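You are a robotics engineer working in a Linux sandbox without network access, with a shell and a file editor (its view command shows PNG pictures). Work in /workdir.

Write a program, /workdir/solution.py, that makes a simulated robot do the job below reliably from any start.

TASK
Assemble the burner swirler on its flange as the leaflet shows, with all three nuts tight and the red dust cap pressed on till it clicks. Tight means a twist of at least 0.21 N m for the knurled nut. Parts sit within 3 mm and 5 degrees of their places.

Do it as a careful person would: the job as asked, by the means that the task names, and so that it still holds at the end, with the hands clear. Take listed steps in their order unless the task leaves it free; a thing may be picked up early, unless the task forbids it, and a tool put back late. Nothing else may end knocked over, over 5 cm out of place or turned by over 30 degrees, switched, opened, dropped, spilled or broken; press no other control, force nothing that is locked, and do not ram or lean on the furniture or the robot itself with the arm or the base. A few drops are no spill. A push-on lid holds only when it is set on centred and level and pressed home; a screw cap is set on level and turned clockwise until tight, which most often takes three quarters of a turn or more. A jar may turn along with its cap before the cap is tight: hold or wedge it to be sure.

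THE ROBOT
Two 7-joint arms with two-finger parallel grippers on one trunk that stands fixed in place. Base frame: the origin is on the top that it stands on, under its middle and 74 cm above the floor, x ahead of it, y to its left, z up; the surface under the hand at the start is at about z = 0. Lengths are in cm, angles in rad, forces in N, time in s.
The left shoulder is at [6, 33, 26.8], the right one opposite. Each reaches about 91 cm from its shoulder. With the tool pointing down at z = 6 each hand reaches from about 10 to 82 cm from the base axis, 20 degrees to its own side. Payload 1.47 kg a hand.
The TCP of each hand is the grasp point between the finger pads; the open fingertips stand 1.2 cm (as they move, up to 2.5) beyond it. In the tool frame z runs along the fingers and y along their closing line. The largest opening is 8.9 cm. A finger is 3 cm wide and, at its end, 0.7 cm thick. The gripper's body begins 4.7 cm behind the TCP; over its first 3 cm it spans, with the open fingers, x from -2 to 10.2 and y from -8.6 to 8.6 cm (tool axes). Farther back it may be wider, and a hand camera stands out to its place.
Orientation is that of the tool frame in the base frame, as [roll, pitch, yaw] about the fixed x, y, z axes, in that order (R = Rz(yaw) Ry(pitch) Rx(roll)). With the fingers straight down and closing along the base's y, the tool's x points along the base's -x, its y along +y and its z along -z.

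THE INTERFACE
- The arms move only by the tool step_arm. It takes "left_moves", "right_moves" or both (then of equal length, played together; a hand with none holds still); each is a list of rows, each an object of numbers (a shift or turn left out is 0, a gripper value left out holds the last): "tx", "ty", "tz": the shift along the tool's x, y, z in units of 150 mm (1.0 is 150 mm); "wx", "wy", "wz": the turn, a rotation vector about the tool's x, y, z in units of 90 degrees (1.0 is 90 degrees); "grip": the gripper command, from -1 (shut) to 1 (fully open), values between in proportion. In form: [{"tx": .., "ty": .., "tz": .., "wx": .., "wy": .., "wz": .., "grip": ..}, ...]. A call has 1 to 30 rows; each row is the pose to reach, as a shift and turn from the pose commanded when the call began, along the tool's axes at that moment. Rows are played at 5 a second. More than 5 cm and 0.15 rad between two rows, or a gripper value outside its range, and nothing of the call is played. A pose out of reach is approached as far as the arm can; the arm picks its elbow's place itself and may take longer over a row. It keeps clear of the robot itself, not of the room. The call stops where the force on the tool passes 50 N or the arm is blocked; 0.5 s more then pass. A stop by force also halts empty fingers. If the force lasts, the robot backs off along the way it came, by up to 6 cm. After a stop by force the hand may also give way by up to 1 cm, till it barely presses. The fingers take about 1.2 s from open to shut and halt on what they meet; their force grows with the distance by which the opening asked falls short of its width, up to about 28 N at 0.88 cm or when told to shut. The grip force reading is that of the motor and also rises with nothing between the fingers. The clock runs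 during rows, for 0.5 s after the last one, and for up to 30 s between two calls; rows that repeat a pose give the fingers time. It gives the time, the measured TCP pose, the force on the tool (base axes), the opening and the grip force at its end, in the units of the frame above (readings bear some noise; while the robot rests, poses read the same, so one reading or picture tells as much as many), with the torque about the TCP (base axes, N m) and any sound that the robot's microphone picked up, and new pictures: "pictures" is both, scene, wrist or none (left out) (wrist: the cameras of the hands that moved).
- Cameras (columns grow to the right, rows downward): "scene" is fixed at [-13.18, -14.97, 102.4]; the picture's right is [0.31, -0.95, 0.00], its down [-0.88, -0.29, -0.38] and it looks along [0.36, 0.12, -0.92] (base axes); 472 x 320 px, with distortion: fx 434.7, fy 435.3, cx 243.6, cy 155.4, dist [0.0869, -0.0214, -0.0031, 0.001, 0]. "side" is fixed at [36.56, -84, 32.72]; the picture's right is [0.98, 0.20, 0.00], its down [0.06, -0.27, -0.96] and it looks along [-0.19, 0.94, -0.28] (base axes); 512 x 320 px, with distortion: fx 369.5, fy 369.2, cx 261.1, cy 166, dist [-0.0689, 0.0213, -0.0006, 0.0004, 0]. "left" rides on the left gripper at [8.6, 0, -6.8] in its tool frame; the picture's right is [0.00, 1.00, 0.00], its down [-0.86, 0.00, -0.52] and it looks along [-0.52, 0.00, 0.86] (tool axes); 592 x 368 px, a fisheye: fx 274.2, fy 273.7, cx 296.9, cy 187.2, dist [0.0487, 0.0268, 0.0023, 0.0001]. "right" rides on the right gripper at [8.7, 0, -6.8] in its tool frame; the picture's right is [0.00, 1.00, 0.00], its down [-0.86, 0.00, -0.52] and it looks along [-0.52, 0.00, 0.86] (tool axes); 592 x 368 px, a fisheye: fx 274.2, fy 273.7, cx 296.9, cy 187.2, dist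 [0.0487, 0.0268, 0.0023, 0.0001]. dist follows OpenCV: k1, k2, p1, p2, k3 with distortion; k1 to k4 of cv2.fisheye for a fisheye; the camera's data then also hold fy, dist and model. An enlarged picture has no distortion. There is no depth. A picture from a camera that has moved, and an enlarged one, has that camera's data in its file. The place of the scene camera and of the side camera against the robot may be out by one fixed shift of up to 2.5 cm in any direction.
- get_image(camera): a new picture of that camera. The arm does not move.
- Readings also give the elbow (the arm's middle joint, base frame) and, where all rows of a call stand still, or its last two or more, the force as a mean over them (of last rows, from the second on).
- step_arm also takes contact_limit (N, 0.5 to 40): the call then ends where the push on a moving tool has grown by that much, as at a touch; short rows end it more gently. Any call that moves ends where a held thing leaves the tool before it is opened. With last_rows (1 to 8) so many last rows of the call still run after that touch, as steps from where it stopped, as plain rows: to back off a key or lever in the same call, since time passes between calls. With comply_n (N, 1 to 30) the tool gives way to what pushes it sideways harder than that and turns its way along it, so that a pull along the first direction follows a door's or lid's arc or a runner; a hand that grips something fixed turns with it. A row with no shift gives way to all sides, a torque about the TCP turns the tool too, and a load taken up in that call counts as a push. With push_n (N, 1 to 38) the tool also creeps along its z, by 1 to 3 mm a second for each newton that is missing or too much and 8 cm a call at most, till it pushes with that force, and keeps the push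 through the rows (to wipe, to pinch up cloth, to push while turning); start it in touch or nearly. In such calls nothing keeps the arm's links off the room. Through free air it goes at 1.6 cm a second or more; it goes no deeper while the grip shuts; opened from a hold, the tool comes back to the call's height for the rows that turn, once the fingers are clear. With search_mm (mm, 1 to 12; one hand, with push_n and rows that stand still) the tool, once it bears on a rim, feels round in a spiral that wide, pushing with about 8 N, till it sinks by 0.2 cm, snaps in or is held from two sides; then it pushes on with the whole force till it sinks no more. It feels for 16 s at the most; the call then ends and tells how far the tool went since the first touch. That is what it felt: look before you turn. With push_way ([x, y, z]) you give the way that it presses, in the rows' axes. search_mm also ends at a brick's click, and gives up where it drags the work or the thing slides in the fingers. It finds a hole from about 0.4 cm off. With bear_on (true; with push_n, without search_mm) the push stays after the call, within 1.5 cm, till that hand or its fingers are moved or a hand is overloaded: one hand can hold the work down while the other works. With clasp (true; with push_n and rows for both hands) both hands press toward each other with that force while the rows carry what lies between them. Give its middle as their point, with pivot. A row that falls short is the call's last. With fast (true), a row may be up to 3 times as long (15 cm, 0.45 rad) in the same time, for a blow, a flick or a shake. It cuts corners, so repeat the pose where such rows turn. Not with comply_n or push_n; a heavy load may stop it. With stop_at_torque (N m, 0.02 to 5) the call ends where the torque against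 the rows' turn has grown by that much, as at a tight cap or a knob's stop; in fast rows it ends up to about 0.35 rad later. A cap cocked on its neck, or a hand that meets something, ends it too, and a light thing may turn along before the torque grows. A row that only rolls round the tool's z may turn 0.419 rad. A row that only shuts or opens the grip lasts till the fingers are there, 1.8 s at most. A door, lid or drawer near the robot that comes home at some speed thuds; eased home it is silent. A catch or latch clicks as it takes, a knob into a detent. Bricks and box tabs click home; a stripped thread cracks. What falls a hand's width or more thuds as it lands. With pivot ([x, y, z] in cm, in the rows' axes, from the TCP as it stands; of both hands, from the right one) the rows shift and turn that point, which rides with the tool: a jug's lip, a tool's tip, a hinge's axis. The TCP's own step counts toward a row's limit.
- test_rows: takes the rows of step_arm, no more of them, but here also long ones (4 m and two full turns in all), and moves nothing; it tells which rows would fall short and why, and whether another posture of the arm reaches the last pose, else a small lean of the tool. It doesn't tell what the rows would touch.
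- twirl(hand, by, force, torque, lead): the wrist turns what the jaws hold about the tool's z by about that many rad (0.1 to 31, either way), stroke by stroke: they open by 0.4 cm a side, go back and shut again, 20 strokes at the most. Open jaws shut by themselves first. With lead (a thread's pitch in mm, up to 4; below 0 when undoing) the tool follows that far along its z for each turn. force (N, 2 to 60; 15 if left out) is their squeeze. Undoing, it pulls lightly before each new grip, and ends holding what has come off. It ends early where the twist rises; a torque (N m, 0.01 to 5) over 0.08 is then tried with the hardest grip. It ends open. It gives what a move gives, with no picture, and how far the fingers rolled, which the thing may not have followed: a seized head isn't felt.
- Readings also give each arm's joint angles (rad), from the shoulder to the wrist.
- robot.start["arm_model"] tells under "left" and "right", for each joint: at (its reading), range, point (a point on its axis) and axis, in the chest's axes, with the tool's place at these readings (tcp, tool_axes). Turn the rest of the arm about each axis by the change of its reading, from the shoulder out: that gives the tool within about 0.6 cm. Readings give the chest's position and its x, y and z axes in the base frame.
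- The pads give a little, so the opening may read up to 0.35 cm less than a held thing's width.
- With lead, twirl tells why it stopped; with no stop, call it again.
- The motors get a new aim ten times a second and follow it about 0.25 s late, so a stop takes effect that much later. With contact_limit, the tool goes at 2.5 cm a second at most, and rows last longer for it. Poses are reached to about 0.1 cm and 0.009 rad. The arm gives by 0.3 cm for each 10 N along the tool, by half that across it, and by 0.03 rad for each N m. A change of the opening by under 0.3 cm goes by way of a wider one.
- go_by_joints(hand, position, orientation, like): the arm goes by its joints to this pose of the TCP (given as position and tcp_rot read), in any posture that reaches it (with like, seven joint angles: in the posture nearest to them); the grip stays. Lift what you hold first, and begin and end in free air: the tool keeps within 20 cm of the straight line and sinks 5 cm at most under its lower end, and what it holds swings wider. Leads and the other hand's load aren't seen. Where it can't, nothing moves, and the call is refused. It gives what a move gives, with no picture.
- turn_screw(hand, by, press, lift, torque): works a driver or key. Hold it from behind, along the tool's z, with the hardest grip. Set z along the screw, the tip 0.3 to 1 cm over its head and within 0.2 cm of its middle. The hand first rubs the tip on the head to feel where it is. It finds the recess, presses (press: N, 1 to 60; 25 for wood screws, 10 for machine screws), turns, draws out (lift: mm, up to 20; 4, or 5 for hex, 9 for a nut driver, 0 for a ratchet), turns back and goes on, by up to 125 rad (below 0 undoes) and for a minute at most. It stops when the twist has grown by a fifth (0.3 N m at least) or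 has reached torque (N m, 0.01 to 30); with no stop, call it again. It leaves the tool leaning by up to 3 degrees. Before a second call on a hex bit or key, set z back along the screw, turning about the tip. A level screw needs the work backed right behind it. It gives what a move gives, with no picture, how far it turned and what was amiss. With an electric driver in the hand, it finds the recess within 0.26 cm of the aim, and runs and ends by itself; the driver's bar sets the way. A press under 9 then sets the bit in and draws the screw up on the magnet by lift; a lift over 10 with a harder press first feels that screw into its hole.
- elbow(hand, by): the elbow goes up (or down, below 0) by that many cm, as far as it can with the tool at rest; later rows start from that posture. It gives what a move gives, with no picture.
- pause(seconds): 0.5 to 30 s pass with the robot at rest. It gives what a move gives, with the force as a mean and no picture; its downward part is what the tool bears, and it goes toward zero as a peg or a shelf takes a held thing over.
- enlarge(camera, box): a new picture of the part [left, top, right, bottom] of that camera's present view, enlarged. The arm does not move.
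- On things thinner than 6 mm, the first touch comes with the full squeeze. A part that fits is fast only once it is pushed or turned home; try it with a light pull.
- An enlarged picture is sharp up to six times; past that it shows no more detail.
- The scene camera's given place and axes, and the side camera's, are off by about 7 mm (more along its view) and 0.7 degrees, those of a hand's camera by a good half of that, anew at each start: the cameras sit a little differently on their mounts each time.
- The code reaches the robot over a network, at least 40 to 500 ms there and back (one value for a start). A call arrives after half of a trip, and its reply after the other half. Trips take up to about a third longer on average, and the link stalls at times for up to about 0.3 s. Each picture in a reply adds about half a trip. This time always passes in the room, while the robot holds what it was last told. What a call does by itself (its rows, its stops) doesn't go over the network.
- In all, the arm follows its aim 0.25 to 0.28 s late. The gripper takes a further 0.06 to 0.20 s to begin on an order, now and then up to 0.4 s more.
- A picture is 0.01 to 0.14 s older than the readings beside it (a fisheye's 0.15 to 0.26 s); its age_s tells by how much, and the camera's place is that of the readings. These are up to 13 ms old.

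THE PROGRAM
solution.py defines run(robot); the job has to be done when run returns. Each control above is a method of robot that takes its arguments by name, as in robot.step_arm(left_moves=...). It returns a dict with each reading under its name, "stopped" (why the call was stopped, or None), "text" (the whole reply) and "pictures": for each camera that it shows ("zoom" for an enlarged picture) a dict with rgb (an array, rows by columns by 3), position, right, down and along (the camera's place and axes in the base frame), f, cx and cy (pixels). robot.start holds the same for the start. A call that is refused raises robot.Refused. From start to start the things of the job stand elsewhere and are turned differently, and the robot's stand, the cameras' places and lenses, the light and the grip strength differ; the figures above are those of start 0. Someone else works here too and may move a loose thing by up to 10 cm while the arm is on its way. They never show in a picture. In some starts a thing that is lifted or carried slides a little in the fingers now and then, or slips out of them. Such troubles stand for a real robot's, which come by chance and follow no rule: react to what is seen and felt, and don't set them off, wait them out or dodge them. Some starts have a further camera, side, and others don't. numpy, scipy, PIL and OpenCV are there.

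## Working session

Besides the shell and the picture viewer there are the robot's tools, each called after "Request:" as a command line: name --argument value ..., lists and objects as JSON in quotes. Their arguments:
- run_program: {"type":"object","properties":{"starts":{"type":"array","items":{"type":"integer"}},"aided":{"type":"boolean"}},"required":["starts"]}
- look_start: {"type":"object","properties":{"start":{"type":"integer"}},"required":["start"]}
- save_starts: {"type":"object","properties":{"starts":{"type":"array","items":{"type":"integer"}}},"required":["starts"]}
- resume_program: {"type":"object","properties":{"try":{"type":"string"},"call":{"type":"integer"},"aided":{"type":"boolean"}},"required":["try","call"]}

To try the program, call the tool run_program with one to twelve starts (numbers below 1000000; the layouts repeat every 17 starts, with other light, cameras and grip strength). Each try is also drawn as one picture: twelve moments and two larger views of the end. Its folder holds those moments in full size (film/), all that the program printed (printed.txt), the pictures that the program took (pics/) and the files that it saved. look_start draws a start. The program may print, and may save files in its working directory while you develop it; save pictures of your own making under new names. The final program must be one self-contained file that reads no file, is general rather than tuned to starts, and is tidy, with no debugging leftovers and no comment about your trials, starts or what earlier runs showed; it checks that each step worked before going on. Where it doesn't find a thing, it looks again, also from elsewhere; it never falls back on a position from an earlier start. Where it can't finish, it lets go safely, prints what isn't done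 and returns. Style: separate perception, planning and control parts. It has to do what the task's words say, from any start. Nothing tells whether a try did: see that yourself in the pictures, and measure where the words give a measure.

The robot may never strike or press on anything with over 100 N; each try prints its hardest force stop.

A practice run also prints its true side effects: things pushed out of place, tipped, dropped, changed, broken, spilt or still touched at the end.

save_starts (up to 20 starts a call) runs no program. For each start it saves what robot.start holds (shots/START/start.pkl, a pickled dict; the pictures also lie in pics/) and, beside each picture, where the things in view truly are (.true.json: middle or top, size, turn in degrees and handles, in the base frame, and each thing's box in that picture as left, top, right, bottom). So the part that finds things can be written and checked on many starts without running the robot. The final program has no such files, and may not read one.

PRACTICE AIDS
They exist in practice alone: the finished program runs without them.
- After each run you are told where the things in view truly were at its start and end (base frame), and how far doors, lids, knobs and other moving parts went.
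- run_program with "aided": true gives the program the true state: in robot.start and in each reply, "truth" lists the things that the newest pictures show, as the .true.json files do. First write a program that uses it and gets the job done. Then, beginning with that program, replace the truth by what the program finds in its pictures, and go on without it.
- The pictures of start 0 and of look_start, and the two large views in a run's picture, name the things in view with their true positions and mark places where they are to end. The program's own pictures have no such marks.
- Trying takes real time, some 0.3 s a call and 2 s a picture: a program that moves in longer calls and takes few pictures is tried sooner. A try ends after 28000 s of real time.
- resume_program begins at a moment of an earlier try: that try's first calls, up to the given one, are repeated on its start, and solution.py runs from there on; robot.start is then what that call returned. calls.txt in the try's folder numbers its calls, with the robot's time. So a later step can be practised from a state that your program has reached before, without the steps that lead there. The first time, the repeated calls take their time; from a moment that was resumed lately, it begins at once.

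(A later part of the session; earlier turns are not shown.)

```bash
cd /workdir && wc -l src/*.py && cat src/00_head.py src/10_models.py
```

```text
  109 src/00_head.py
  343 src/10_models.py
  219 src/20_perception.py
  191 src/25_survey.py
  174 src/30_planning.py
  105 src/35_grasps.py
  187 src/40_control.py
  113 src/50_survey_moves.py
  180 src/60_skills.py
   56 src/70_job.py
 1677 total
"""Assembles the burner swirler on its flange.

Lengths are in cm, angles in rad, poses are 4x4 matrices in the base frame.
The parts of the file: geometry, models, perception, planning, control, the job.
"""
from dataclasses import dataclass, field

import cv2
import numpy as np
from scipy import ndimage
from scipy.sparse.csgraph import dijkstra
from scipy.spatial.transform import Rotation

HANDS = ("left", "right")
PI = np.pi
UP = np.array([0.0, 0.0, 1.0])


class Failed(Exception):
    """A step did not work; the message says what was seen or felt."""


class Missing(Failed):
    """A thing is not where it was last seen."""

    def __init__(self, thing):
        super().__init__(f"the {thing.kind.name} is not where it was")
        self.thing = thing


# ======================================================================
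# Geometry
# ======================================================================

def wrap(angle):
    return (angle + PI) % (2 * PI) - PI


def unit(v):
    return v / (np.linalg.norm(v, axis=-1, keepdims=True) + 1e-12)


def about(axis, angle):
    """Rotation matrices about axis 0, 1 or 2, for one angle or an array of them."""
    angle = np.asarray(angle, float)
    i, j = (axis + 1) % 3, (axis + 2) % 3
    R = np.zeros(angle.shape + (3, 3))
    R[..., axis, axis] = 1
    R[..., i, i] = R[..., j, j] = np.cos(angle)
    R[..., j, i] = np.sin(angle)
    R[..., i, j] = -np.sin(angle)
    return R


def pose(position=(0, 0, 0), rotation=None):
    T = np.eye(4)
    T[:3, 3] = position
    if rotation is not None:
        T[:3, :3] = rotation
    return T


def standing(x, y, z=0.0, yaw=0.0):
    return pose((x, y, z), about(2, yaw))


def twist(v):
    """The pose for a shift v[:3] and a rotation vector v[3:]."""
    return pose(v[:3], cv2.Rodrigues(np.array(v[3:6], float))[0])


def inverse(T):
    return pose(-T[:3, :3].T @ T[:3, 3], T[:3, :3].T)


def apply(T, points):
    return np.asarray(points, float) @ T[:3, :3].T + T[:3, 3]


def moved(T, shift):
    return pose(T[:3, 3] + shift, T[:3, :3])


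def raised(T, height):
    return moved(T, height * UP)


def yaw_of(T):
    return np.arctan2(T[1, 0], T[0, 0])


def lean_of(T):
    """The angle between a pose's z axis and the vertical."""
    return np.arccos(np.clip(T[2, 2], -1, 1))


def apart(A, B):
    """The level distance between two poses."""
    return np.linalg.norm(A[:2, 3] - B[:2, 3])


def polar(radius, angle, z=0.0):
    angle = np.asarray(angle, float)
    return np.stack([radius * np.cos(angle), radius * np.sin(angle), z + 0 * angle], -1)


def pointing_down(heading, tilt=0.0):
    """Tool axes with the camera's side toward heading; a tilt above 0 lifts that side."""
    return about(2, heading) @ np.diag([1.0, -1.0, -1.0]) @ about(1, tilt)


# ======================================================================
# Models: the parts as the leaflet shows them, and the robot's body
# ======================================================================

@dataclass
class Shape:
    """Points on a thing's edges with their directions, and the solids that fill it."""
    points: np.ndarray = field(default_factory=lambda: np.zeros((0, 3)))
    tangents: np.ndarray = field(default_factory=lambda: np.zeros((0, 3)))
    drums: list = field(default_factory=list)    # (pose of the middle, radius, half height)
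    blocks: list = field(default_factory=list)   # (pose of the middle, half sizes)

    def __add__(self, other):
        return Shape(np.vstack([self.points, other.points]), np.vstack([self.tangents, other.tangents]),
                     self.drums + other.drums, self.blocks + other.blocks)

    def at(self, T):
        return Shape(apply(T, self.points), self.tangents @ T[:3, :3].T,
                     [(T @ M, r, h) for M, r, h in self.drums], [(T @ M, s) for M, s in self.blocks])

    def solids(self):
        return Shape(drums=self.drums, blocks=self.blocks)

    def distance(self, points):
        """How far each point is from the solids; below 0 inside."""
        best = np.full(points.shape[:-1], 99.0)
        gaps = [np.abs(apply(inverse(M), points)) - half for M, half in self.blocks]
        for M, radius, half in self.drums:
            p = apply(inverse(M), points)
            gaps.append(np.stack([np.hypot(p[..., 0], p[..., 1]) - radius, np.abs(p[..., 2]) - half], -1))
        for gap in gaps:
            best = np.minimum(best, np.linalg.norm(np.maximum(gap, 0), axis=-1) + np.minimum(gap.max(-1), 0))
        return best

    def hides(self, points, eye, skin=0.02):
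        """Whether a solid lies between each point and the eye."""
        hidden = np.zeros(len(points), bool)
        solids = [(M, half - skin, 0) for M, half in self.blocks]
        solids += [(M, np.array([r, r, h]) - skin, r - skin) for M, r, h in self.drums]
        for M, half, radius in solids:
            p = apply(inverse(M), points)
            ray = apply(inverse(M), eye) - p + 1e-9
            a, b = (-half - p) / ray, (half - p) / ray
            enter, leave = np.minimum(a, b).max(1), np.maximum(a, b).min(1)
            if radius:
                square = (ray[:, :2] ** 2).sum(1)
                middle = -(p[:, :2] * ray[:, :2]).sum(1) / square
                chord = np.sqrt(np.maximum(middle ** 2 - ((p[:, :2] ** 2).sum(1) - radius ** 2) / square, 0))
                enter, leave = np.maximum(enter, middle - chord), np.minimum(leave, middle + chord)
            hidden |= (leave > enter) & (leave > 0) & (enter < 1)
        return hidden


def circle(radius, z, count=40):
    angles = np.arange(count) * 2 * PI / count
    return Shape(polar(radius, angles, z), polar(1, angles + PI / 2))


def line(a, b, spacing=0.3):
    a, b = np.array(a, float), np.array(b, float)
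    count = max(3, int(np.linalg.norm(b - a) / spacing))
    return Shape(a + (b - a) * (np.arange(count)[:, None] + 0.5) / count, np.tile(unit(b - a), (count, 1)))


def oblong(length, width, z, spacing=0.3):
    corners = [(sx * length / 2, sy * width / 2, z) for sx, sy in ((1, 1), (-1, 1), (-1, -1), (1, -1))]
    return sum((line(corners[i - 1], corners[i], spacing) for i in range(4)), Shape())


def drum(radius, bottom, top):
    return Shape(drums=[(standing(0, 0, (bottom + top) / 2), radius, (top - bottom) / 2)])


def block(length, width, bottom, top):
    return Shape(blocks=[(standing(0, 0, (bottom + top) / 2), np.array([length, width, top - bottom]) / 2)])


def board(foot, ridge, height, width):
    """A thin board that leans from x = foot on the table to x = ridge."""
    T = pose((foot, 0, 0), about(1, np.arctan2(ridge - foot, height)))
    return block(0.4, width, 0, np.hypot(ridge - foot, height)).at(T)


def copies(shape, places):
    return sum((shape.at(T) for T in places), Shape())


@dataclass(eq=False)
class Kind:
    name: str
    shape: Shape
    radius: float           # of its outline on the table
    height: float
    width: float = 0.0      # between the pads
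    tips: float = 0.0       # the fingertips' height over its foot when it is held
    play: float = 1.6       # how much wider than that the fingers open round it
    entry: float = 0.0      # how far over its place on the flange it starts to go in or on
    period: float = 0.0     # the turn that leaves it looking the same; 0 if it is round
    oblong: tuple = None    # the sides of its outline on the table, unless that is round
    hole: float = 0.0       # the radius within which the table shows through it
    colour: str = None      # tells the small parts apart

    def footprint(self, points):
        """How far points of the table are from where it stands; below 0 under it."""
        if self.oblong:
            return (np.abs(points[..., :2]) - np.array(self.oblong) / 2).max(-1)
        radius = np.linalg.norm(points[..., :2], axis=-1)
        return np.where(radius < self.hole, 0.1, radius - self.radius)


def around(radius, first, count, z, turn=0.0):
    angles = np.radians(first) + np.arange(count) * 2 * PI / count
    return [standing(*polar(radius, a, z), a + np.radians(turn)) for a in angles]


SLOTS = around(5.2, 20, 9, 1.0, turn=40)
STUDS = around(8.0, 90, 3, 0.0)
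POCKETS = [standing(x, 3.6 * (i - (n - 1) / 2), 1.2) for x, n in ((2.7, 5), (-2.7, 4)) for i in range(n)]

STUD = circle(0.3, 7.0, 16) + circle(0.6, 4.88, 20) + drum(0.4, 4.88, 6.85) + drum(0.6, 1.0, 4.88)
PIN = circle(0.655, 2.0, 24) + circle(0.78, 1.78, 24) + drum(0.78, 1.0, 1.78)
SLOT = oblong(3.85, 1.17, 0.62, 0.5) + oblong(3.38, 0.68, 0.48, 0.5)
FLANGE = Kind("flange", circle(9.31, 1.0, 120) + drum(9.3, 0, 0.98) + PIN + copies(STUD, STUDS) + copies(SLOT, SLOTS),
              radius=9.4, height=7.0, period=2 * PI / 3)
RACK = Kind("vane holder", oblong(11, 17.5, 1.2, 0.6) + block(11, 17.5, 0, 1.2) + copies(block(3.8, 1.1, 0, 0.8), POCKETS),
            radius=10.3, height=5.2, period=2 * PI, oblong=(11, 17.5))
VANE_END = (line((1.53, -0.17, 4), (1.53, 0.17, 4), 0.04) + line((1.6, -0.17, 3.92), (1.6, 0.17, 3.92), 0.08)
            + line((1.57, -0.17, 0), (1.57, 0.17, 0), 0.03)
            + line((-1.5, 0.24, 4), (1.5, 0.24, 4), 0.4) + line((-1.5, 0.25, 0), (1.5, 0.25, 0), 0.4)
            + line((1.58, 0.24, 0.2), (1.58, 0.24, 3.8), 0.4) + line((1.58, -0.24, 0.2), (1.58, -0.24, 3.8), 0.4))
VANE = Kind("vane", VANE_END + VANE_END.at(standing(0, 0, 0, PI)) + block(3.08, 0.48, 0, 4.0),
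            radius=1.6, height=4.0, width=0.5, tips=2.0, play=1.0, entry=0.6, period=PI)
CONE = Kind("hub cone", circle(1.7, 0) + circle(1.7, 1.65) + circle(1.3, 3.12) + circle(0.85, 3.12)
            + drum(1.7, 0, 1.65) + drum(1.45, 1.65, 2.5) + drum(1.3, 2.5, 3.12),
            radius=1.7, height=3.2, width=3.4, tips=0.6, play=1.0, entry=1.0, colour="grey")
NOZZLE = Kind("nozzle", circle(0.65, 0, 24) + circle(1.0, 1.2) + circle(1.0, 2.35) + circle(0.3, 3.2, 16)
              + circle(0.13, 3.2, 12) + drum(0.65, 0, 1.2) + drum(1.0, 1.2, 2.35) + drum(0.5, 2.35, 2.9),
              radius=1.0, height=3.2, width=2.0, tips=1.4, play=1.2, entry=1.15, colour="brass")
LUG = circle(1.3, 0.6, 24) + circle(0.48, 0.6, 20) + drum(1.3, 0, 0.6)
COVER = Kind("cover", circle(7.1, 0.4, 90) + drum(7.1, 0, 0.4) + circle(2.17, 3.95) + circle(1.8, 3.95)
             + drum(2.17, 0.4, 3.95) + copies(LUG, STUDS),
             radius=7.1, height=3.95, width=4.34, tips=1.2, entry=2.0, period=2 * PI / 3, hole=2.2)
NUT = Kind("nut", circle(1.36, 0.55) + circle(1.36, 1.6) + circle(0.46, 1.6, 24)
           + drum(0.85, 0, 0.55) + drum(1.36, 0.55, 1.6),
           radius=1.36, height=1.6, width=2.72, tips=0.45, entry=0.55, colour="black")
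RING = Kind("copper ring", circle(2.78, 0, 48) + circle(2.78, 0.9, 48) + circle(2.3, 0.9, 48) + drum(2.78, 0, 0.9),
            radius=2.78, height=0.9, width=5.56, tips=0.2, entry=3.5, hole=2.2, colour="copper")
CAP = Kind("dust cap", circle(2.58, 0, 48) + circle(2.56, 1.52, 48) + drum(2.56, 0, 1.52),
           radius=2.58, height=1.62, width=5.16, tips=0.3, entry=1.1, colour="red")
LEAFLET = Kind("leaflet", board(-9.65, 4.5, 26.5, 42) + board(9.65, 4.5, 26.5, 42),
               radius=23.2, height=26.5, oblong=(19.3, 42))
ARM_FOOT = Kind("arm's foot", drum(6.0, 0, 32), radius=6.3, height=32)
POLE_FOOT = Kind("pole's foot", drum(5.0, 0, 13), radius=5.0, height=13)

# The leaflet's steps: each part with the places of its foot in the flange's frame.
STEPS = [(VANE, SLOTS), (CONE, [standing(0, 0, 1.0)]), (NOZZLE, [standing(0, 0, 3.0)]),
         (COVER, [standing(0, 0, 4.95)]), (NUT, [raised(T, 6.45) for T in STUDS]),
         (RING, [standing(0, 0, 5.4)]), (CAP, [standing(0, 0, 7.8)])]
# What stands on the table at the start, and how many of each.
KIT = [(FLANGE, 1), (COVER, 1), (RACK, 1), (CAP, 1), (RING, 1), (NOZZLE, 1), (CONE, 1), (NUT, 3)]


@dataclass(eq=False)
class Thing:
    """Something in the room, and the parts (kind, place in its frame) that it carries."""
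    kind: Kind
    T: np.ndarray
    carries: list = field(default_factory=list)

    def shape(self):
        """Vanes have play in the flange's slots, so their edges say little about where it is."""
        return sum(((kind.shape.solids() if (self.kind, kind) == (FLANGE, VANE) else kind.shape).at(place)
                    for kind, place in self.carries), self.kind.shape)

    def solid(self):
        return self.shape().at(self.T)


@dataclass(eq=False)
class Spot:
    """Where a part stands or is to stand: a place in a thing's frame. A loose part is its own thing."""
    thing: Thing
    place: np.ndarray = field(default_factory=pose)

    def pose(self):
        return self.thing.T @ self.place


@dataclass
class Room:
    """The table, what stands in the way on it and round it, and the things of the job."""
    table: np.ndarray = None          # the pose of a corner of its top
    size: np.ndarray = None
    fixtures: Shape = field(default_factory=Shape)
    clutter: np.ndarray = None        # the distance to whatever else is on the table, on a 1 cm grid
    things: list = field(default_factory=list)

    CLUTTER_HEIGHT = 14.0

    def distance(self, points):
        """How far each point is from all that is not part of the job, less what that may be off by."""
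        best = self.fixtures.distance(points)
        if self.clutter is not None:
            p = np.moveaxis(apply(inverse(self.table), points), -1, 0)
            gap = ndimage.map_coordinates(self.clutter, p[:2], order=1, mode="nearest")
            best = np.minimum(best, np.hypot(gap, np.maximum(p[2] - self.CLUTTER_HEIGHT, 0)))
        return best - 0.8

    def mapped(self):
        return self.table is not None

    def of_kind(self, kind):
        return [thing for thing in self.things if thing.kind is kind]

    def supply(self, kind):
        """The spots of the parts of a kind that are still to be fitted."""
        return ([Spot(thing) for thing in self.of_kind(kind)]
                + [Spot(rack, place) for rack in self.of_kind(RACK) for held, place in rack.carries if held is kind])

    def remove(self, spot):
        if spot.thing.kind in (RACK, FLANGE):
            spot.thing.carries = [entry for entry in spot.thing.carries if entry[1] is not spot.place]
        else:
            self.things.remove(spot.thing)


def fingertips(opening):
    """How far the fingertips stand beyond the TCP."""
    return np.sqrt(5.5 ** 2 - (0.49 * opening - 0.8145) ** 2) - 3.004


def finger_shape(opening):
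    """The fingers as the hand's camera sees them, in the tool's frame."""
    tip, side = fingertips(opening), opening / 2
    finger = (block(3.2, 0.7, tip - 4.1, tip + 0.05).at(standing(0, side + 0.42))
              + block(1.8, 0.8, tip - 4.1, tip - 0.7).at(standing(0, side + 1.1))
              + block(3.6, 3.1, -9, tip - 4.0).at(standing(0, side + 1.65)))
    return finger + finger.at(standing(0, 0, 0, PI)) + block(4.4, 10, -14, -4.7)


def hand_balls(opening):
    """Balls (x, y, z, radius) in the tool's frame that cover the hand and its camera."""
    tip, side = fingertips(opening), opening / 2
    finger = [(x, side + 0.35, tip - back, 0.42) for x in (-1.2, 0, 1.2) for back in (0.42, 2, 3.6)]
    finger += [(0, side + 0.7, tip - 1.5, 0.7), (0, side + 0.7, tip - 3, 0.7), (0, side + 1.2, tip - 5.7, 1.7),
               (0, 0.4 * opening + 3.2, -6, 2.0), (0, 0.2 * opening + 3.3, -8, 2.2), (0, 2.4, -7.2, 2.7),
               (-4.2, 1, -9, 2.1), (-4.2, 1, -11.5, 2.1), (0, 3.8, -16, 1.9)]
    return np.vstack([finger, np.array(finger) * [1, -1, 1, 1],
                      [(0, 0, -11, 4.6), (9.2, 0, -7.8, 2.4), (5.8, 0, -10, 1.5)]])


def pole_balls():
    """Balls that cover the camera pole between the arms."""
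    mast = [(-0.29 * (z - 12), 0, z, 2.3) for z in np.arange(14, 84, 3.0)]
    foot = [(*polar(2.5, a)[:2], z, 2.7) for a in np.arange(8) * PI / 4 for z in (2, 6)]
    return np.array(mast + foot + [(x, 0, 11, 3.2 if x < -5 else 2.6) for x in np.arange(-8.5, 8, 2.6)])


class Arm:
    """Kinematics of one arm, and the balls that cover its links."""

    UPPER = np.array([5.25, 0, 29.3])
    FORE = np.array([7.75, 0, -34.25])
    WRIST = np.array([7.6, 0, -24.68])
    FLIP = np.diag([1.0, -1.0, -1.0])
    # link, middle in the right arm's link frame (the left arm mirrors it), radius
    BALLS = [
        (2, (0, 0, 0), 5.6), (2, (0, 6.8, 0), 5.2), (2, (0, 7.0, 6), 4.6), (2, (0, 4.0, 11), 5.2),
        (2, (0, 0, 14.5), 5.0), (3, (0, 0, 20), 4.9), (3, (2.5, 0, 25), 5.2), (3, (5.25, 0, 29.3), 5.3),
        (3, (5.25, -4, 29.3), 5.0),
        (4, (0, -6.3, 0), 4.8), (4, (4.0, -6.0, -5), 4.6), (4, (7.75, -3.5, -10), 4.8), (4, (7.75, 0, -14), 4.6),
        (5, (0, 0, 16), 4.3), (5, (0, -3.5, 11.5), 4.0), (5, (0, -6.5, 6), 3.6), (5, (0, -5.5, 0), 4.4),
        (6, (0, 0, 0), 5.2), (6, (4, 0, 0), 4.8), (6, (7.6, 0, 0.5), 4.6), (6, (7.6, 0, -4), 4.4),
        (6, (7.6, 0, -8), 4.4), (6, (7.6, 0, -12), 4.4),
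    ]

    def __init__(self, model, chest):
        self.shoulder = np.array(chest, float) + model["point"][0]
        self.signs = np.array([np.sign(model["axis"][0][2]), 1] * 4)[:7]
        self.limits = np.array(model["range"]) + [0.1, -0.1]
        self.links = np.array([ball[0] for ball in self.BALLS])
        self.radii = np.array([ball[2] for ball in self.BALLS])
        column = [(0, 0, z, 5.2) for z in (5, 9, 13, 17, 21)] + [(-7.5, 0, 3, 2.8)]
        column += [(*polar(5.3, a)[:2], 0.3, 1.2) for a in np.arange(14) * PI / 7]
        self.column = np.array(column) + [*self.shoulder[:2], 0, 0]
        self.core = np.vstack([self.column, [*self.shoulder, 7.0], [*self.shoulder + 9 * UP, 6.0]])

    def frames(self, q):
        """The axes and the origin of links 2 to 7 for joint angles of shape (n, 7)."""
        q = np.atleast_2d(q) * self.signs
        R2 = about(2, q[:, 0]) @ about(1, q[:, 1])
        R3 = R2 @ about(2, q[:, 2])
        R4 = R3 @ about(1, q[:, 3] - PI)
        R5 = R4 @ about(2, -q[:, 4])
        R6 = R5 @ about(1, q[:, 5])
        shoulder = np.tile(self.shoulder, (len(q), 1))
        elbow = shoulder + R3 @ self.UPPER
        wrist = elbow + R4 @ self.FORE
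        tool = R6 @ about(2, -q[:, 6]) @ self.FLIP
        return {2: (R2, shoulder), 3: (R3, shoulder), 4: (R4, elbow), 5: (R5, wrist),
                6: (R6, wrist), 7: (tool, wrist + R6 @ self.WRIST)}

    def upright(self, azimuth, lean, bend, roll):
        """The posture with the arm in one vertical plane and the tool pointing down."""
        return np.array([azimuth * self.signs[0], lean, 0, bend, 0, PI - bend - lean, roll])

    def tool(self, q):
        R, p = self.frames(q)[7]
        return pose(p[0], R[0])

    def balls(self, frames):
        return np.stack([frames[link][1] + frames[link][0] @ (np.array(middle) * [1, self.signs[0], 1])
                         for link, middle, _ in self.BALLS], 1)

    def postures(self, T, rolls):
        """Two elbow-up postures that reach T for each angle of the last joint; nan where there is none."""
        rolls = np.asarray(rolls, float) * self.signs[6]
        R6 = T[:3, :3] @ self.FLIP @ about(2, rolls)
        reach = T[:3, 3] - R6 @ self.WRIST - self.shoulder
        a, b = np.linalg.norm(self.UPPER), np.linalg.norm(self.FORE)
        with np.errstate(invalid="ignore", divide="ignore"):
            bend = np.arccos(((reach ** 2).sum(1) - a * a - b * b) / (2 * a * b))
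            knee = bend + np.arctan2(*self.UPPER[::2]) - np.arctan2(*self.FORE[::2])
            flat = self.UPPER + about(1, knee) @ self.FORE
            slope = np.arctan2(flat[:, 0], flat[:, 2])[:, None]
            e1, hinge = unit(reach), R6[:, :, 1]
            along = (hinge * e1).sum(1, keepdims=True)
            across = hinge - along * e1
            c = -along / np.tan(knee[:, None] - slope) / np.linalg.norm(across, axis=1, keepdims=True)
            side = np.cross(e1, unit(across)) * np.sqrt(1 - c * c)
            e2 = c * unit(across) - side * np.sign(side[:, 2:])
            x3 = np.sin(slope) * e1 + np.cos(slope) * e2
            z3 = np.cos(slope) * e1 - np.sin(slope) * e2
            R3 = np.stack([x3, np.cross(z3, x3), z3], -1)
            M = (R3 @ about(1, knee)).transpose(0, 2, 1) @ R6
            outer = [knee + PI, np.arctan2(M[:, 0, 1], M[:, 1, 1]), np.arctan2(-M[:, 2, 0], M[:, 2, 2]), rolls]
            q = np.vstack([np.stack([np.arctan2(s * z3[:, 1], s * z3[:, 0]), s * np.arccos(z3[:, 2]),
                                     np.arctan2(s * R3[:, 2, 1], -s * R3[:, 2, 0])] + outer, 1)
                           for s in (1, -1)]) * self.signs
            q[~((q > self.limits[:, 0]) & (q < self.limits[:, 1])).all(1)] = np.nan
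        return q
```

```bash
cd /workdir && cat src/20_perception.py src/25_survey.py
```

```text
# ======================================================================
# Perception, close up: a thing's pose from its edges
# ======================================================================

class Camera:
    """A hand's camera: its lens, and its pose in the tool's frame."""

    def __init__(self, picture, tool):
        axes = np.stack([picture["right"], picture["down"], picture["along"]], 1)
        self.mount = inverse(tool) @ pose(picture["position"], Rotation.from_matrix(axes).as_matrix())
        self.lens = Lens(picture)
        self.blue = None    # how blue the table looks to it


class Lens:
    def __init__(self, picture):
        self.focal = np.array([picture["f"], picture.get("fy", picture["f"])], float)
        self.middle = np.array([picture["cx"], picture["cy"]], float)
        self.size = np.array(picture["rgb"].shape[1::-1])
        self.fisheye = picture["dist"] if picture.get("model") == "fisheye" else None

    def project(self, points):
        """The pixels of points in the camera's frame."""
        flat, depth = points[..., :2], points[..., 2:]
        if self.fisheye is None:
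            return self.middle + self.focal * flat / np.maximum(depth, 1e-3)
        angle = np.arctan2(np.linalg.norm(flat, axis=-1, keepdims=True), depth)
        bent = angle * np.polyval([*self.fisheye[::-1], 1], angle ** 2)
        return self.middle + self.focal * unit(flat) * bent

    def shows(self, points, border=3):
        pixels = self.project(points)
        return (((pixels > border) & (pixels < self.size - 1 - border)).all(-1)
                & (points[..., 2] > 0.37 * np.linalg.norm(points, axis=-1)))


class View:
    """A picture from a hand's camera, the state of that hand, and balls that cover the robot."""

    def __init__(self, picture, camera, tool, opening, robot=None):
        self.camera, self.tool, self.opening, self.robot = camera, tool, opening, robot
        self.lens = Lens(picture)
        self.rgb = np.asarray(picture["rgb"], np.float32)
        self.pixels_per_mrad = self.lens.focal[0] / 1000
        self.smoothed = {}

    def eye(self):
        return self.tool @ self.camera.mount

    def pixels(self, points):
        return self.lens.project(apply(inverse(self.eye()), points))

    def shows(self, points):
        return self.lens.shows(apply(inverse(self.eye()), points))

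    def tones(self, blur):
        """The picture smoothed by blur pixels, on a scale that does justice to dark things."""
        if blur not in self.smoothed:
            self.smoothed[blur] = np.sqrt(cv2.GaussianBlur(self.rgb, (0, 0), blur) + 8)
        return self.smoothed[blur]

    def colours(self, points):
        return sample(self.rgb, self.pixels(points))


def sample(image, pixels):
    flat = np.clip(pixels.reshape(-1, 2), -9, 9999).astype(np.float32)
    padded = np.vstack([flat, np.zeros((-len(flat) % 1024, 2), np.float32)]).reshape(-1, 1024, 2)
    values = cv2.remap(image, padded, None, cv2.INTER_LINEAR, borderMode=cv2.BORDER_REPLICATE)
    return values.reshape(-1, *image.shape[2:])[:len(flat)].reshape(pixels.shape[:-1] + image.shape[2:])


class Outline:
    """The edges of a shape that a view shows when the shape is near the pose T."""

    def __init__(self, view, shape, T, screens=None, focus=None):
        """screens: solids that may hide it; focus: the point in its frame round which edges count most."""
        world, eye = apply(T, shape.points), view.eye()[:3, 3]
        solids = shape.at(T) + finger_shape(view.opening).at(view.tool) + (screens or Shape())
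        seen = view.shows(world)
        seen[seen] = ~solids.hides(world[seen], eye)
        self.view, self.points, self.tangents = view, shape.points[seen], shape.tangents[seen]
        self.weights = np.ones(len(self.points))
        if focus is not None:
            self.weights = 0.1 + 1 / (1 + (np.linalg.norm(self.points - focus, axis=1) / 3) ** 4)

    def project(self, to_camera):
        """Pixels and normals of the edge points, for one pose in the camera's frame or a stack of them."""
        R, p = np.swapaxes(to_camera[..., :3, :3], -1, -2), to_camera[..., None, :3, 3]
        pixels = self.view.lens.project(self.points @ R + p)
        along = unit(self.view.lens.project((self.points + 0.02 * self.tangents) @ R + p) - pixels)
        return pixels, along[..., ::-1] * [-1, 1]

    def scores(self, poses, tolerance):
        """How well the picture's edges run along the outline at each of poses, give or take tolerance cm."""
        view = self.view
        to_camera = inverse(view.eye()) @ poses
        pixels_per_cm = view.lens.focal[0] / np.linalg.norm(to_camera[:, :3, 3].mean(0))
        blur = round(max(0.7, 0.6 * tolerance * pixels_per_cm), 1)
        dy, dx = np.gradient(view.tones(blur) * blur, axis=(0, 1))
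        xx, yy, xy = (dx * dx).sum(2), (dy * dy).sum(2), (dx * dy).sum(2)
        energy = np.sqrt(xx + yy) + 1e-6
        grain = np.dstack([xx - yy, 2 * xy]) / (energy * (energy + 0.25))[..., None]
        scores = []
        for chunk in np.array_split(to_camera, 1 + len(poses) // 400):
            pixels, n = self.project(chunk)
            g = sample(grain, pixels)
            agree = g[..., 0] * (n[..., 0] ** 2 - n[..., 1] ** 2) + g[..., 1] * 2 * n[..., 0] * n[..., 1]
            scores.append(agree @ self.weights / (self.weights.sum() + 1e-9))
        return np.concatenate(scores)

    def edges(self, to_camera, reach):
        """The strongest edge within reach mrad of each point: its pixel, the normal, whether there is one."""
        pixels, normals = self.project(to_camera)
        reach = max(2.0, reach * self.view.pixels_per_mrad)
        steps = np.arange(-reach - 1, reach + 1.01, 0.5)
        tones = sample(self.view.tones(1.0), pixels[:, None] + normals[:, None] * steps[:, None])
        slope = np.linalg.norm(tones[:, 2:] - tones[:, :-2], axis=2)
        before, here, after = slope[:, :-2], slope[:, 1:-1], slope[:, 2:]
        merit = np.sqrt(here) * (here >= before) * (here >= after) * np.exp(-0.8 * (steps[2:-2] / reach) ** 2)
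        rows, best = np.arange(len(pixels)), merit.argmax(1)
        a, b, c = before[rows, best], here[rows, best], after[rows, best]
        offset = steps[2:-2][best] + 0.25 * (a - c) / np.minimum(a - 2 * b + c, -1e-6)
        return pixels + normals * offset[:, None], normals, (merit.max(1) > 0) & (b > 0.1)


def align(outlines, to_camera, spread, reaches, start=0.0):
    """The numbers x, each about 0 give or take its spread, that lay the outlines on their pictures' edges.

    to_camera(x, outline) is the outline's pose in its camera's frame.
    Returns x, and for each outline which of its points then lie on an edge."""
    spread = np.array(spread, float)
    x = np.zeros(len(spread)) + start
    weights = np.concatenate([outline.weights for outline in outlines])
    for reach in reaches:
        edges = [outline.edges(to_camera(x, outline), reach) for outline in outlines]
        found = np.concatenate([edge[2] for edge in edges])

        def misses(y):
            return np.concatenate([
                ((o.view.lens.project(apply(to_camera(y, o), o.points)) - pixels) * normals).sum(1) / o.view.pixels_per_mrad
                for o, (pixels, normals, _) in zip(outlines, edges)])

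        slopes = np.stack([misses(x + d) - misses(x) for d in np.diag(spread * 1e-3)], 1) * 1e3
        for _ in range(4):
            miss = misses(x)
            trust = 0.1 * weights * found / (1 + (miss / max(1.0, reach / 4)) ** 2)
            x -= spread * np.linalg.solve(slopes.T @ (trust[:, None] * slopes) + np.eye(len(x)),
                                          slopes.T @ (trust * miss) + x / spread)
    hits = np.split(found & (np.abs(misses(x)) < 3.5), np.cumsum([len(o.points) for o in outlines])[:-1])
    return x, hits


def span(reach, step):
    count = int(np.ceil(reach / step))
    return np.arange(-count, count + 1) * step


def locate(view, shape, T, reach, turn=0.0, screens=None, focus=None):
    """The pose of an upright shape within reach cm and turn rad of T, and the share of its edges that were seen."""
    size = np.linalg.norm(shape.points[:, :2], axis=1).max()
    turns = turn > 0
    while True:
        outline = Outline(view, shape, T, screens, focus)
        if len(outline.points) < 12:
            return T, 0.0
        if reach < 0.15:
            break
        step = min(0.3, max(0.08, reach / 6))
        poses = np.array([moved(T, (dx, dy, 0)) @ standing(0, 0, 0, yaw) for dx in span(reach, step)
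                          for dy in span(reach, step) for yaw in span(turn, 1.5 * step / size)])
        T = poses[outline.scores(poses, step).argmax()]
        reach, turn = 1.2 * step, min(turn, 1.8 * step / size)

    def placed(x):
        return moved(T, (x[0], x[1], 0)) @ standing(0, 0, 0, x[2] * turns)

    to_camera = inverse(view.eye())
    x, (hits,) = align([outline], lambda x, _: to_camera @ placed(x), (0.3, 0.3, 0.05), (12, 8, 5, 4))
    return placed(x), np.average(hits, weights=outline.weights)


def locate_freely(view, shape, T, heights, play, screens=None):
    """Like locate, for a part whose height may be off T's by anything within heights.

    It is expected to have shifted level by about play cm, and to have tipped by half as many rad."""
    across = view.tool[:3, 1]
    pivot = standing(*apply(T, shape.points).mean(0), np.arctan2(-across[0], across[1]))
    spread = np.array([play, play, 0.5, play / 2, play / 2, 0.02])

    def placed(x):
        return pivot @ twist(x) @ inverse(pivot) @ T

    grid = np.array([(dx, 0, dz, 0, pitch, 0) for dx in span(0.4, 0.1) for dz in np.arange(*heights, 0.1)
                     for pitch in span(0.3, 0.05)])
    scores = Outline(view, shape, T, screens).scores(np.array([placed(x) for x in grid]), 0.1)
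    merits = scores / max(scores.max(), 0.01) - 0.02 * np.linalg.norm(grid / spread, axis=1)
    to_camera, fits = inverse(view.eye()), []
    for start in (np.zeros(6), *grid[np.argsort(-merits)[:4]]):
        x, (hits,) = align([Outline(view, shape, placed(start), screens)], lambda x, _: to_camera @ placed(x),
                           spread, (12, 8, 5, 4), start)
        fits.append((hits.mean() - 0.03 * np.linalg.norm(x / spread), placed(x), hits.mean()))
    return max(fits, key=lambda fit: fit[0])[1:]


def calibrate(camera, views, shape, T):
    """Corrects the camera's mount from views of one shape; returns that shape's pose and the share of edges seen."""
    for reaches in ((40, 25, 16, 10), (10, 7, 5, 4, 4)):
        outlines, mount = [Outline(view, shape, T) for view in views], camera.mount

        def placed(x):
            return moved(T, (x[6], x[7], 0)) @ standing(0, 0, 0, x[8])

        x, hits = align(outlines, lambda x, o: inverse(o.view.tool @ mount @ twist(x[:6])) @ placed(x),
                        [0.5] * 3 + [0.01] * 3 + [1, 1, 0.05], reaches)
        camera.mount, T = mount @ twist(x[:6]), placed(x)
    return T, np.concatenate(hits).mean()


# ======================================================================
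# Perception, from above: the table, what stands in the way, and where the parts are
# ======================================================================

ENOUGH_DETAIL = 5.0     # pixels per cm


def blueness(rgb):
    return (rgb[..., 2] - rgb[..., 0]) / (rgb[..., 2] + rgb[..., 0] + 20)


def table_blueness(views):
    """The table's top is the bluest large area in a camera's pictures."""
    bins = np.arange(-0.3, 0.6, 0.005)
    counts = np.histogram([blueness(view.rgb) for view in views], bins)[0]
    shares = ndimage.gaussian_filter1d(counts / counts.sum(), 2)
    return bins[np.nonzero((shares == ndimage.maximum_filter1d(shares, 7)) & (shares > 0.01))[0][-1]]


def local_mean(values, mask, blur):
    small = np.dstack([values * mask[..., None], mask])
    small = cv2.resize(small, None, fx=0.25, fy=0.25, interpolation=cv2.INTER_AREA)
    small = cv2.GaussianBlur(small, (0, 0), blur / 4) + 0.01 * cv2.GaussianBlur(small, (0, 0), blur) + 1e-6
    return cv2.resize(small[..., :-1] / small[..., -1:], mask.shape[::-1])


def colour_masks(view):
    """Where a wide picture shows bare table and each colour of the parts, judged against the table nearby."""
    rgb = cv2.GaussianBlur(view.rgb, (0, 0), 0.7) + 2
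    bare = np.abs(blueness(rgb) - view.camera.blue) < 0.06
    for blur in (40, 16):
        relative = rgb / local_mean(rgb, bare.astype(np.float32), blur)
        light = relative.mean(2)
        bare &= light > 0.68
    warmth = np.log(relative[..., 0] / relative[..., 2]) - 0.36     # 0 for grey
    yellow = np.log(relative[..., 1] / relative[..., 2]) - 0.16
    warm, plain = warmth > 0.25, ~bare & (warmth < 0.25) & (warmth > -0.28)
    pale = np.clip((light - 0.4) / 0.25, 0, 1)
    return {"bare": bare, "red": warm & (yellow < 0.15 * warmth), "brass": warm & (yellow > 0.53 * warmth),
            "copper": warm & (yellow > 0.12 * warmth) & (yellow < 0.58 * warmth),
            "grey": plain * pale, "black": plain * np.clip((0.8 - light) / 0.25, 0, 1)}


def unscreened(view):
    """Where the picture does not show the robot itself."""
    mask = np.ones(view.rgb.shape[:2], np.uint8)
    middles = apply(inverse(view.eye()), view.robot[:, :3])
    for middle, pixel, radius in zip(middles, view.lens.project(middles), view.robot[:, 3]):
        distance = np.linalg.norm(middle)
        if middle[2] > 0.25 * distance and distance > radius + 2:
            size = view.lens.focal[0] * np.arcsin(min(1.0, (radius + 8 / distance) / distance))
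            cv2.circle(mask, tuple(pixel.astype(int)), int(size), 0, -1)
    return mask > 0


def detail_at(points, eye, lens, screens):
    """How many pixels come to a cm of the table at each point; 0 where it is hidden or seen too flatly."""
    ray = eye - points
    distance = np.linalg.norm(ray, axis=-1)
    steep = np.maximum(ray[..., 2] / distance, 0)
    hidden = screens.hides(points.reshape(-1, 3), eye).reshape(steep.shape)
    return lens.focal[0] * np.sqrt(steep) / distance * (steep > 0.42) * ~hidden


class TopView:
    """A level area as some wide views show it together. T is the pose of its corner."""

    def __init__(self, views, T, size, cell, screens=None):
        self.views, self.T, self.cell, self.screens = views, T, cell, screens or Shape()
        self.shape = tuple(4 * int(np.ceil(length / cell / 4)) for length in size)
        self.cells = self.place(np.moveaxis(np.indices(self.shape), 0, -1))
        self.masks = [{"free": unscreened(view), **colour_masks(view)} for view in views]
        bare, self.details = self.layers("bare", 0.0)
        self.detail = self.details.max(0)
        self.bare = (bare * (self.details > 0.4 * self.detail)).max(0)

    def place(self, index, z=0.0):
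        index = np.asarray(index, float)
        return apply(self.T, np.concatenate([self.cell * index, np.full(index.shape[:-1] + (1,), z)], -1))

    def layers(self, colour, z):
        """Each view's mask of a colour laid on the level z, and that view's detail there."""
        coarse = self.place(4 * np.moveaxis(np.indices(np.array(self.shape) // 4), 0, -1) + 1.5, z)
        layers = []
        for view, masks in zip(self.views, self.masks):
            detail = detail_at(coarse, view.eye()[:3, 3], view.lens, self.screens)
            fine = cv2.resize(np.dstack([view.pixels(coarse), detail]).astype(np.float32), self.shape[::-1])
            image = np.dstack([masks[colour], masks["free"]]).astype(np.float32)
            laid = cv2.remap(image, fine[..., :2].copy(), None, cv2.INTER_LINEAR)
            layers.append((laid[..., 0], fine[..., 2] * (laid[..., 1] > 0.99)))
        return np.moveaxis(np.array(layers), 1, 0)

    def table(self):
        """The pose of a corner of the table's top, and its size."""
        bare = cv2.morphologyEx((self.bare > 0.5).astype(np.uint8), cv2.MORPH_OPEN, np.ones((5, 5)))
        _, labels, stats, _ = cv2.connectedComponentsWithStats(bare)
        cells = self.cells[labels == 1 + stats[1:, cv2.CC_STAT_AREA].argmax()]
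        middle, size, degrees = cv2.minAreaRect(cells[:, :2].astype(np.float32))
        return standing(*middle, 0, np.radians(degrees)) @ standing(-size[0] / 2, -size[1] / 2), np.array(size)

    def match(self, kind):
        """At each cell: how well a kind's footprint is covered, has its colour and is ringed by bare table; at which yaw."""
        def mean(image, mask):
            return cv2.filter2D(image, -1, (mask / mask.sum()).astype(np.float32), borderType=cv2.BORDER_CONSTANT)

        steps = span(kind.radius + 2, self.cell)
        points = np.stack(np.meshgrid(steps, steps, [0.0], indexing="ij"), -1)[:, :, 0]
        best, best_yaw = np.zeros(self.shape, np.float32), np.zeros(self.shape)
        for yaw in np.arange(0, PI, 0.7 / kind.radius) if kind.oblong else [0.0]:
            gap = kind.footprint(points @ about(2, yaw))
            covered, ringed = mean(1 - self.bare, gap < 0), mean(self.bare, (gap > 0.6) & (gap < 1.4))
            score = covered ** 4 * ringed
            if kind.colour:
                shares, details = self.layers(kind.colour, 0.55 * kind.height)
                share = (shares * details ** 4).sum(0) / ((details ** 4).sum(0) + 1e-6)
                score = mean(share, gap < 0) ** 2 * np.minimum(2.5 * covered, 1) * np.clip(2.5 * ringed - 1.3, 0, 1)
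            best_yaw[score > best] = yaw
            best = np.maximum(best, score)
        return best, best_yaw

    def find(self, kind, count, known=()):
        """Up to count things of a kind, other than those known. Small ones are not sought at large, unknown ones."""
        score, yaw = self.match(kind)
        if kind.colour:
            score[self.clutter(known) < kind.radius + 2.5] = 0
        found = []
        while len(found) < count:
            for thing in [*known, *found]:
                score[thing.kind.footprint(apply(inverse(thing.T), self.cells)) < 0.5 * min(kind.radius, 3)] = 0
                score[np.linalg.norm(self.cells - thing.T[:3, 3], axis=-1) < thing.kind.hole + 1] = 0
            index = np.unravel_index(score.argmax(), self.shape)
            if score[index] < (0.15 if kind.colour else 0.35):
                break
            found.append(Thing(kind, standing(*self.place(index), yaw_of(self.T) + yaw[index])))
        return found

    def best_view(self, thing):
        near = np.linalg.norm(self.cells - thing.T[:3, 3], axis=-1) < thing.kind.radius
        return self.views[self.details[:, near].mean(1).argmax()]

    def orient(self, thing):
        """Finds how a thing that is not round is turned; of turns that look alike, the least is taken."""
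        kind, view = thing.kind, self.best_view(thing)
        starts, turn = ((0, PI), 0.12) if kind.oblong else ((0,), kind.period / 2)
        thing.T = max((locate(view, thing.shape(), thing.T @ standing(0, 0, 0, yaw), 1.2, turn) for yaw in starts),
                      key=lambda fit: fit[1])[0]

    def wanting(self, screens):
        """Points of the table, 3 cm apart, that no view shows well enough, and how much detail they lack."""
        step = int(3 / self.cell)
        points, detail = self.cells[::step, ::step], self.detail[::step, ::step]
        wanted = (detail < ENOUGH_DETAIL) & (screens.distance(points) > 1.5)
        return points[wanted], ENOUGH_DETAIL - detail[wanted]

    def clutter(self, known):
        """At each cell, the distance to the large covered areas that the known things do not account for."""
        covered = (self.bare < 0.5) & (self.detail > 0)
        for thing in known:
            covered &= thing.kind.footprint(apply(inverse(thing.T), self.cells)) > 1.5
        square = np.ones((int(7 / self.cell) | 1,) * 2)
        covered = cv2.morphologyEx(covered.astype(np.uint8), cv2.MORPH_OPEN, square)
        return np.minimum(cv2.distanceTransform(1 - covered, cv2.DIST_L2, 5), 99 / self.cell) * self.cell


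def surroundings(table, size):
    """Walls along the table's edges ahead of the robot and to its left; something low some way beyond the others."""
    solids, middle = Shape(), table @ standing(*size / 2)
    for quarter in range(4):
        edge = middle @ standing(0, 0, 0, quarter * PI / 2) @ standing(size[quarter % 2] / 2, 0)
        away, height = (0, 200) if abs(wrap(yaw_of(edge) - PI / 5)) < PI / 2 else (12, 15)
        solids += block(100, 400, -50, height).at(edge @ standing(50 + away, 0))
    return solids


def map_room(views, feet, wanted, known=()):
    """The room as wide views show it, with up to so many more things of each wanted kind; and its top view.

    feet: where the robot itself stands on the table."""
    table, size = TopView(views, standing(-45, -85), (160, 200), 0.6).table()
    leaflets = TopView(views, table, size, 0.6).find(LEAFLET, 1)
    for leaflet in leaflets:
        leaflet.T = leaflet.T @ standing(0, 0, 0, PI * (leaflet.T[:2, 0] @ leaflet.T[:2, 3] < 0))
    screens = sum((leaflet.solid() for leaflet in leaflets), Shape())
    top = TopView(views, table, size, 0.3, screens)
    things = list(known)
    for kind, count in wanted:
        things += top.find(kind, count, things + leaflets + feet)
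    clutter = ndimage.zoom(top.clutter(things + leaflets + feet), top.cell, order=1)
    return Room(table, size, surroundings(table, size) + screens, clutter, things), top
```

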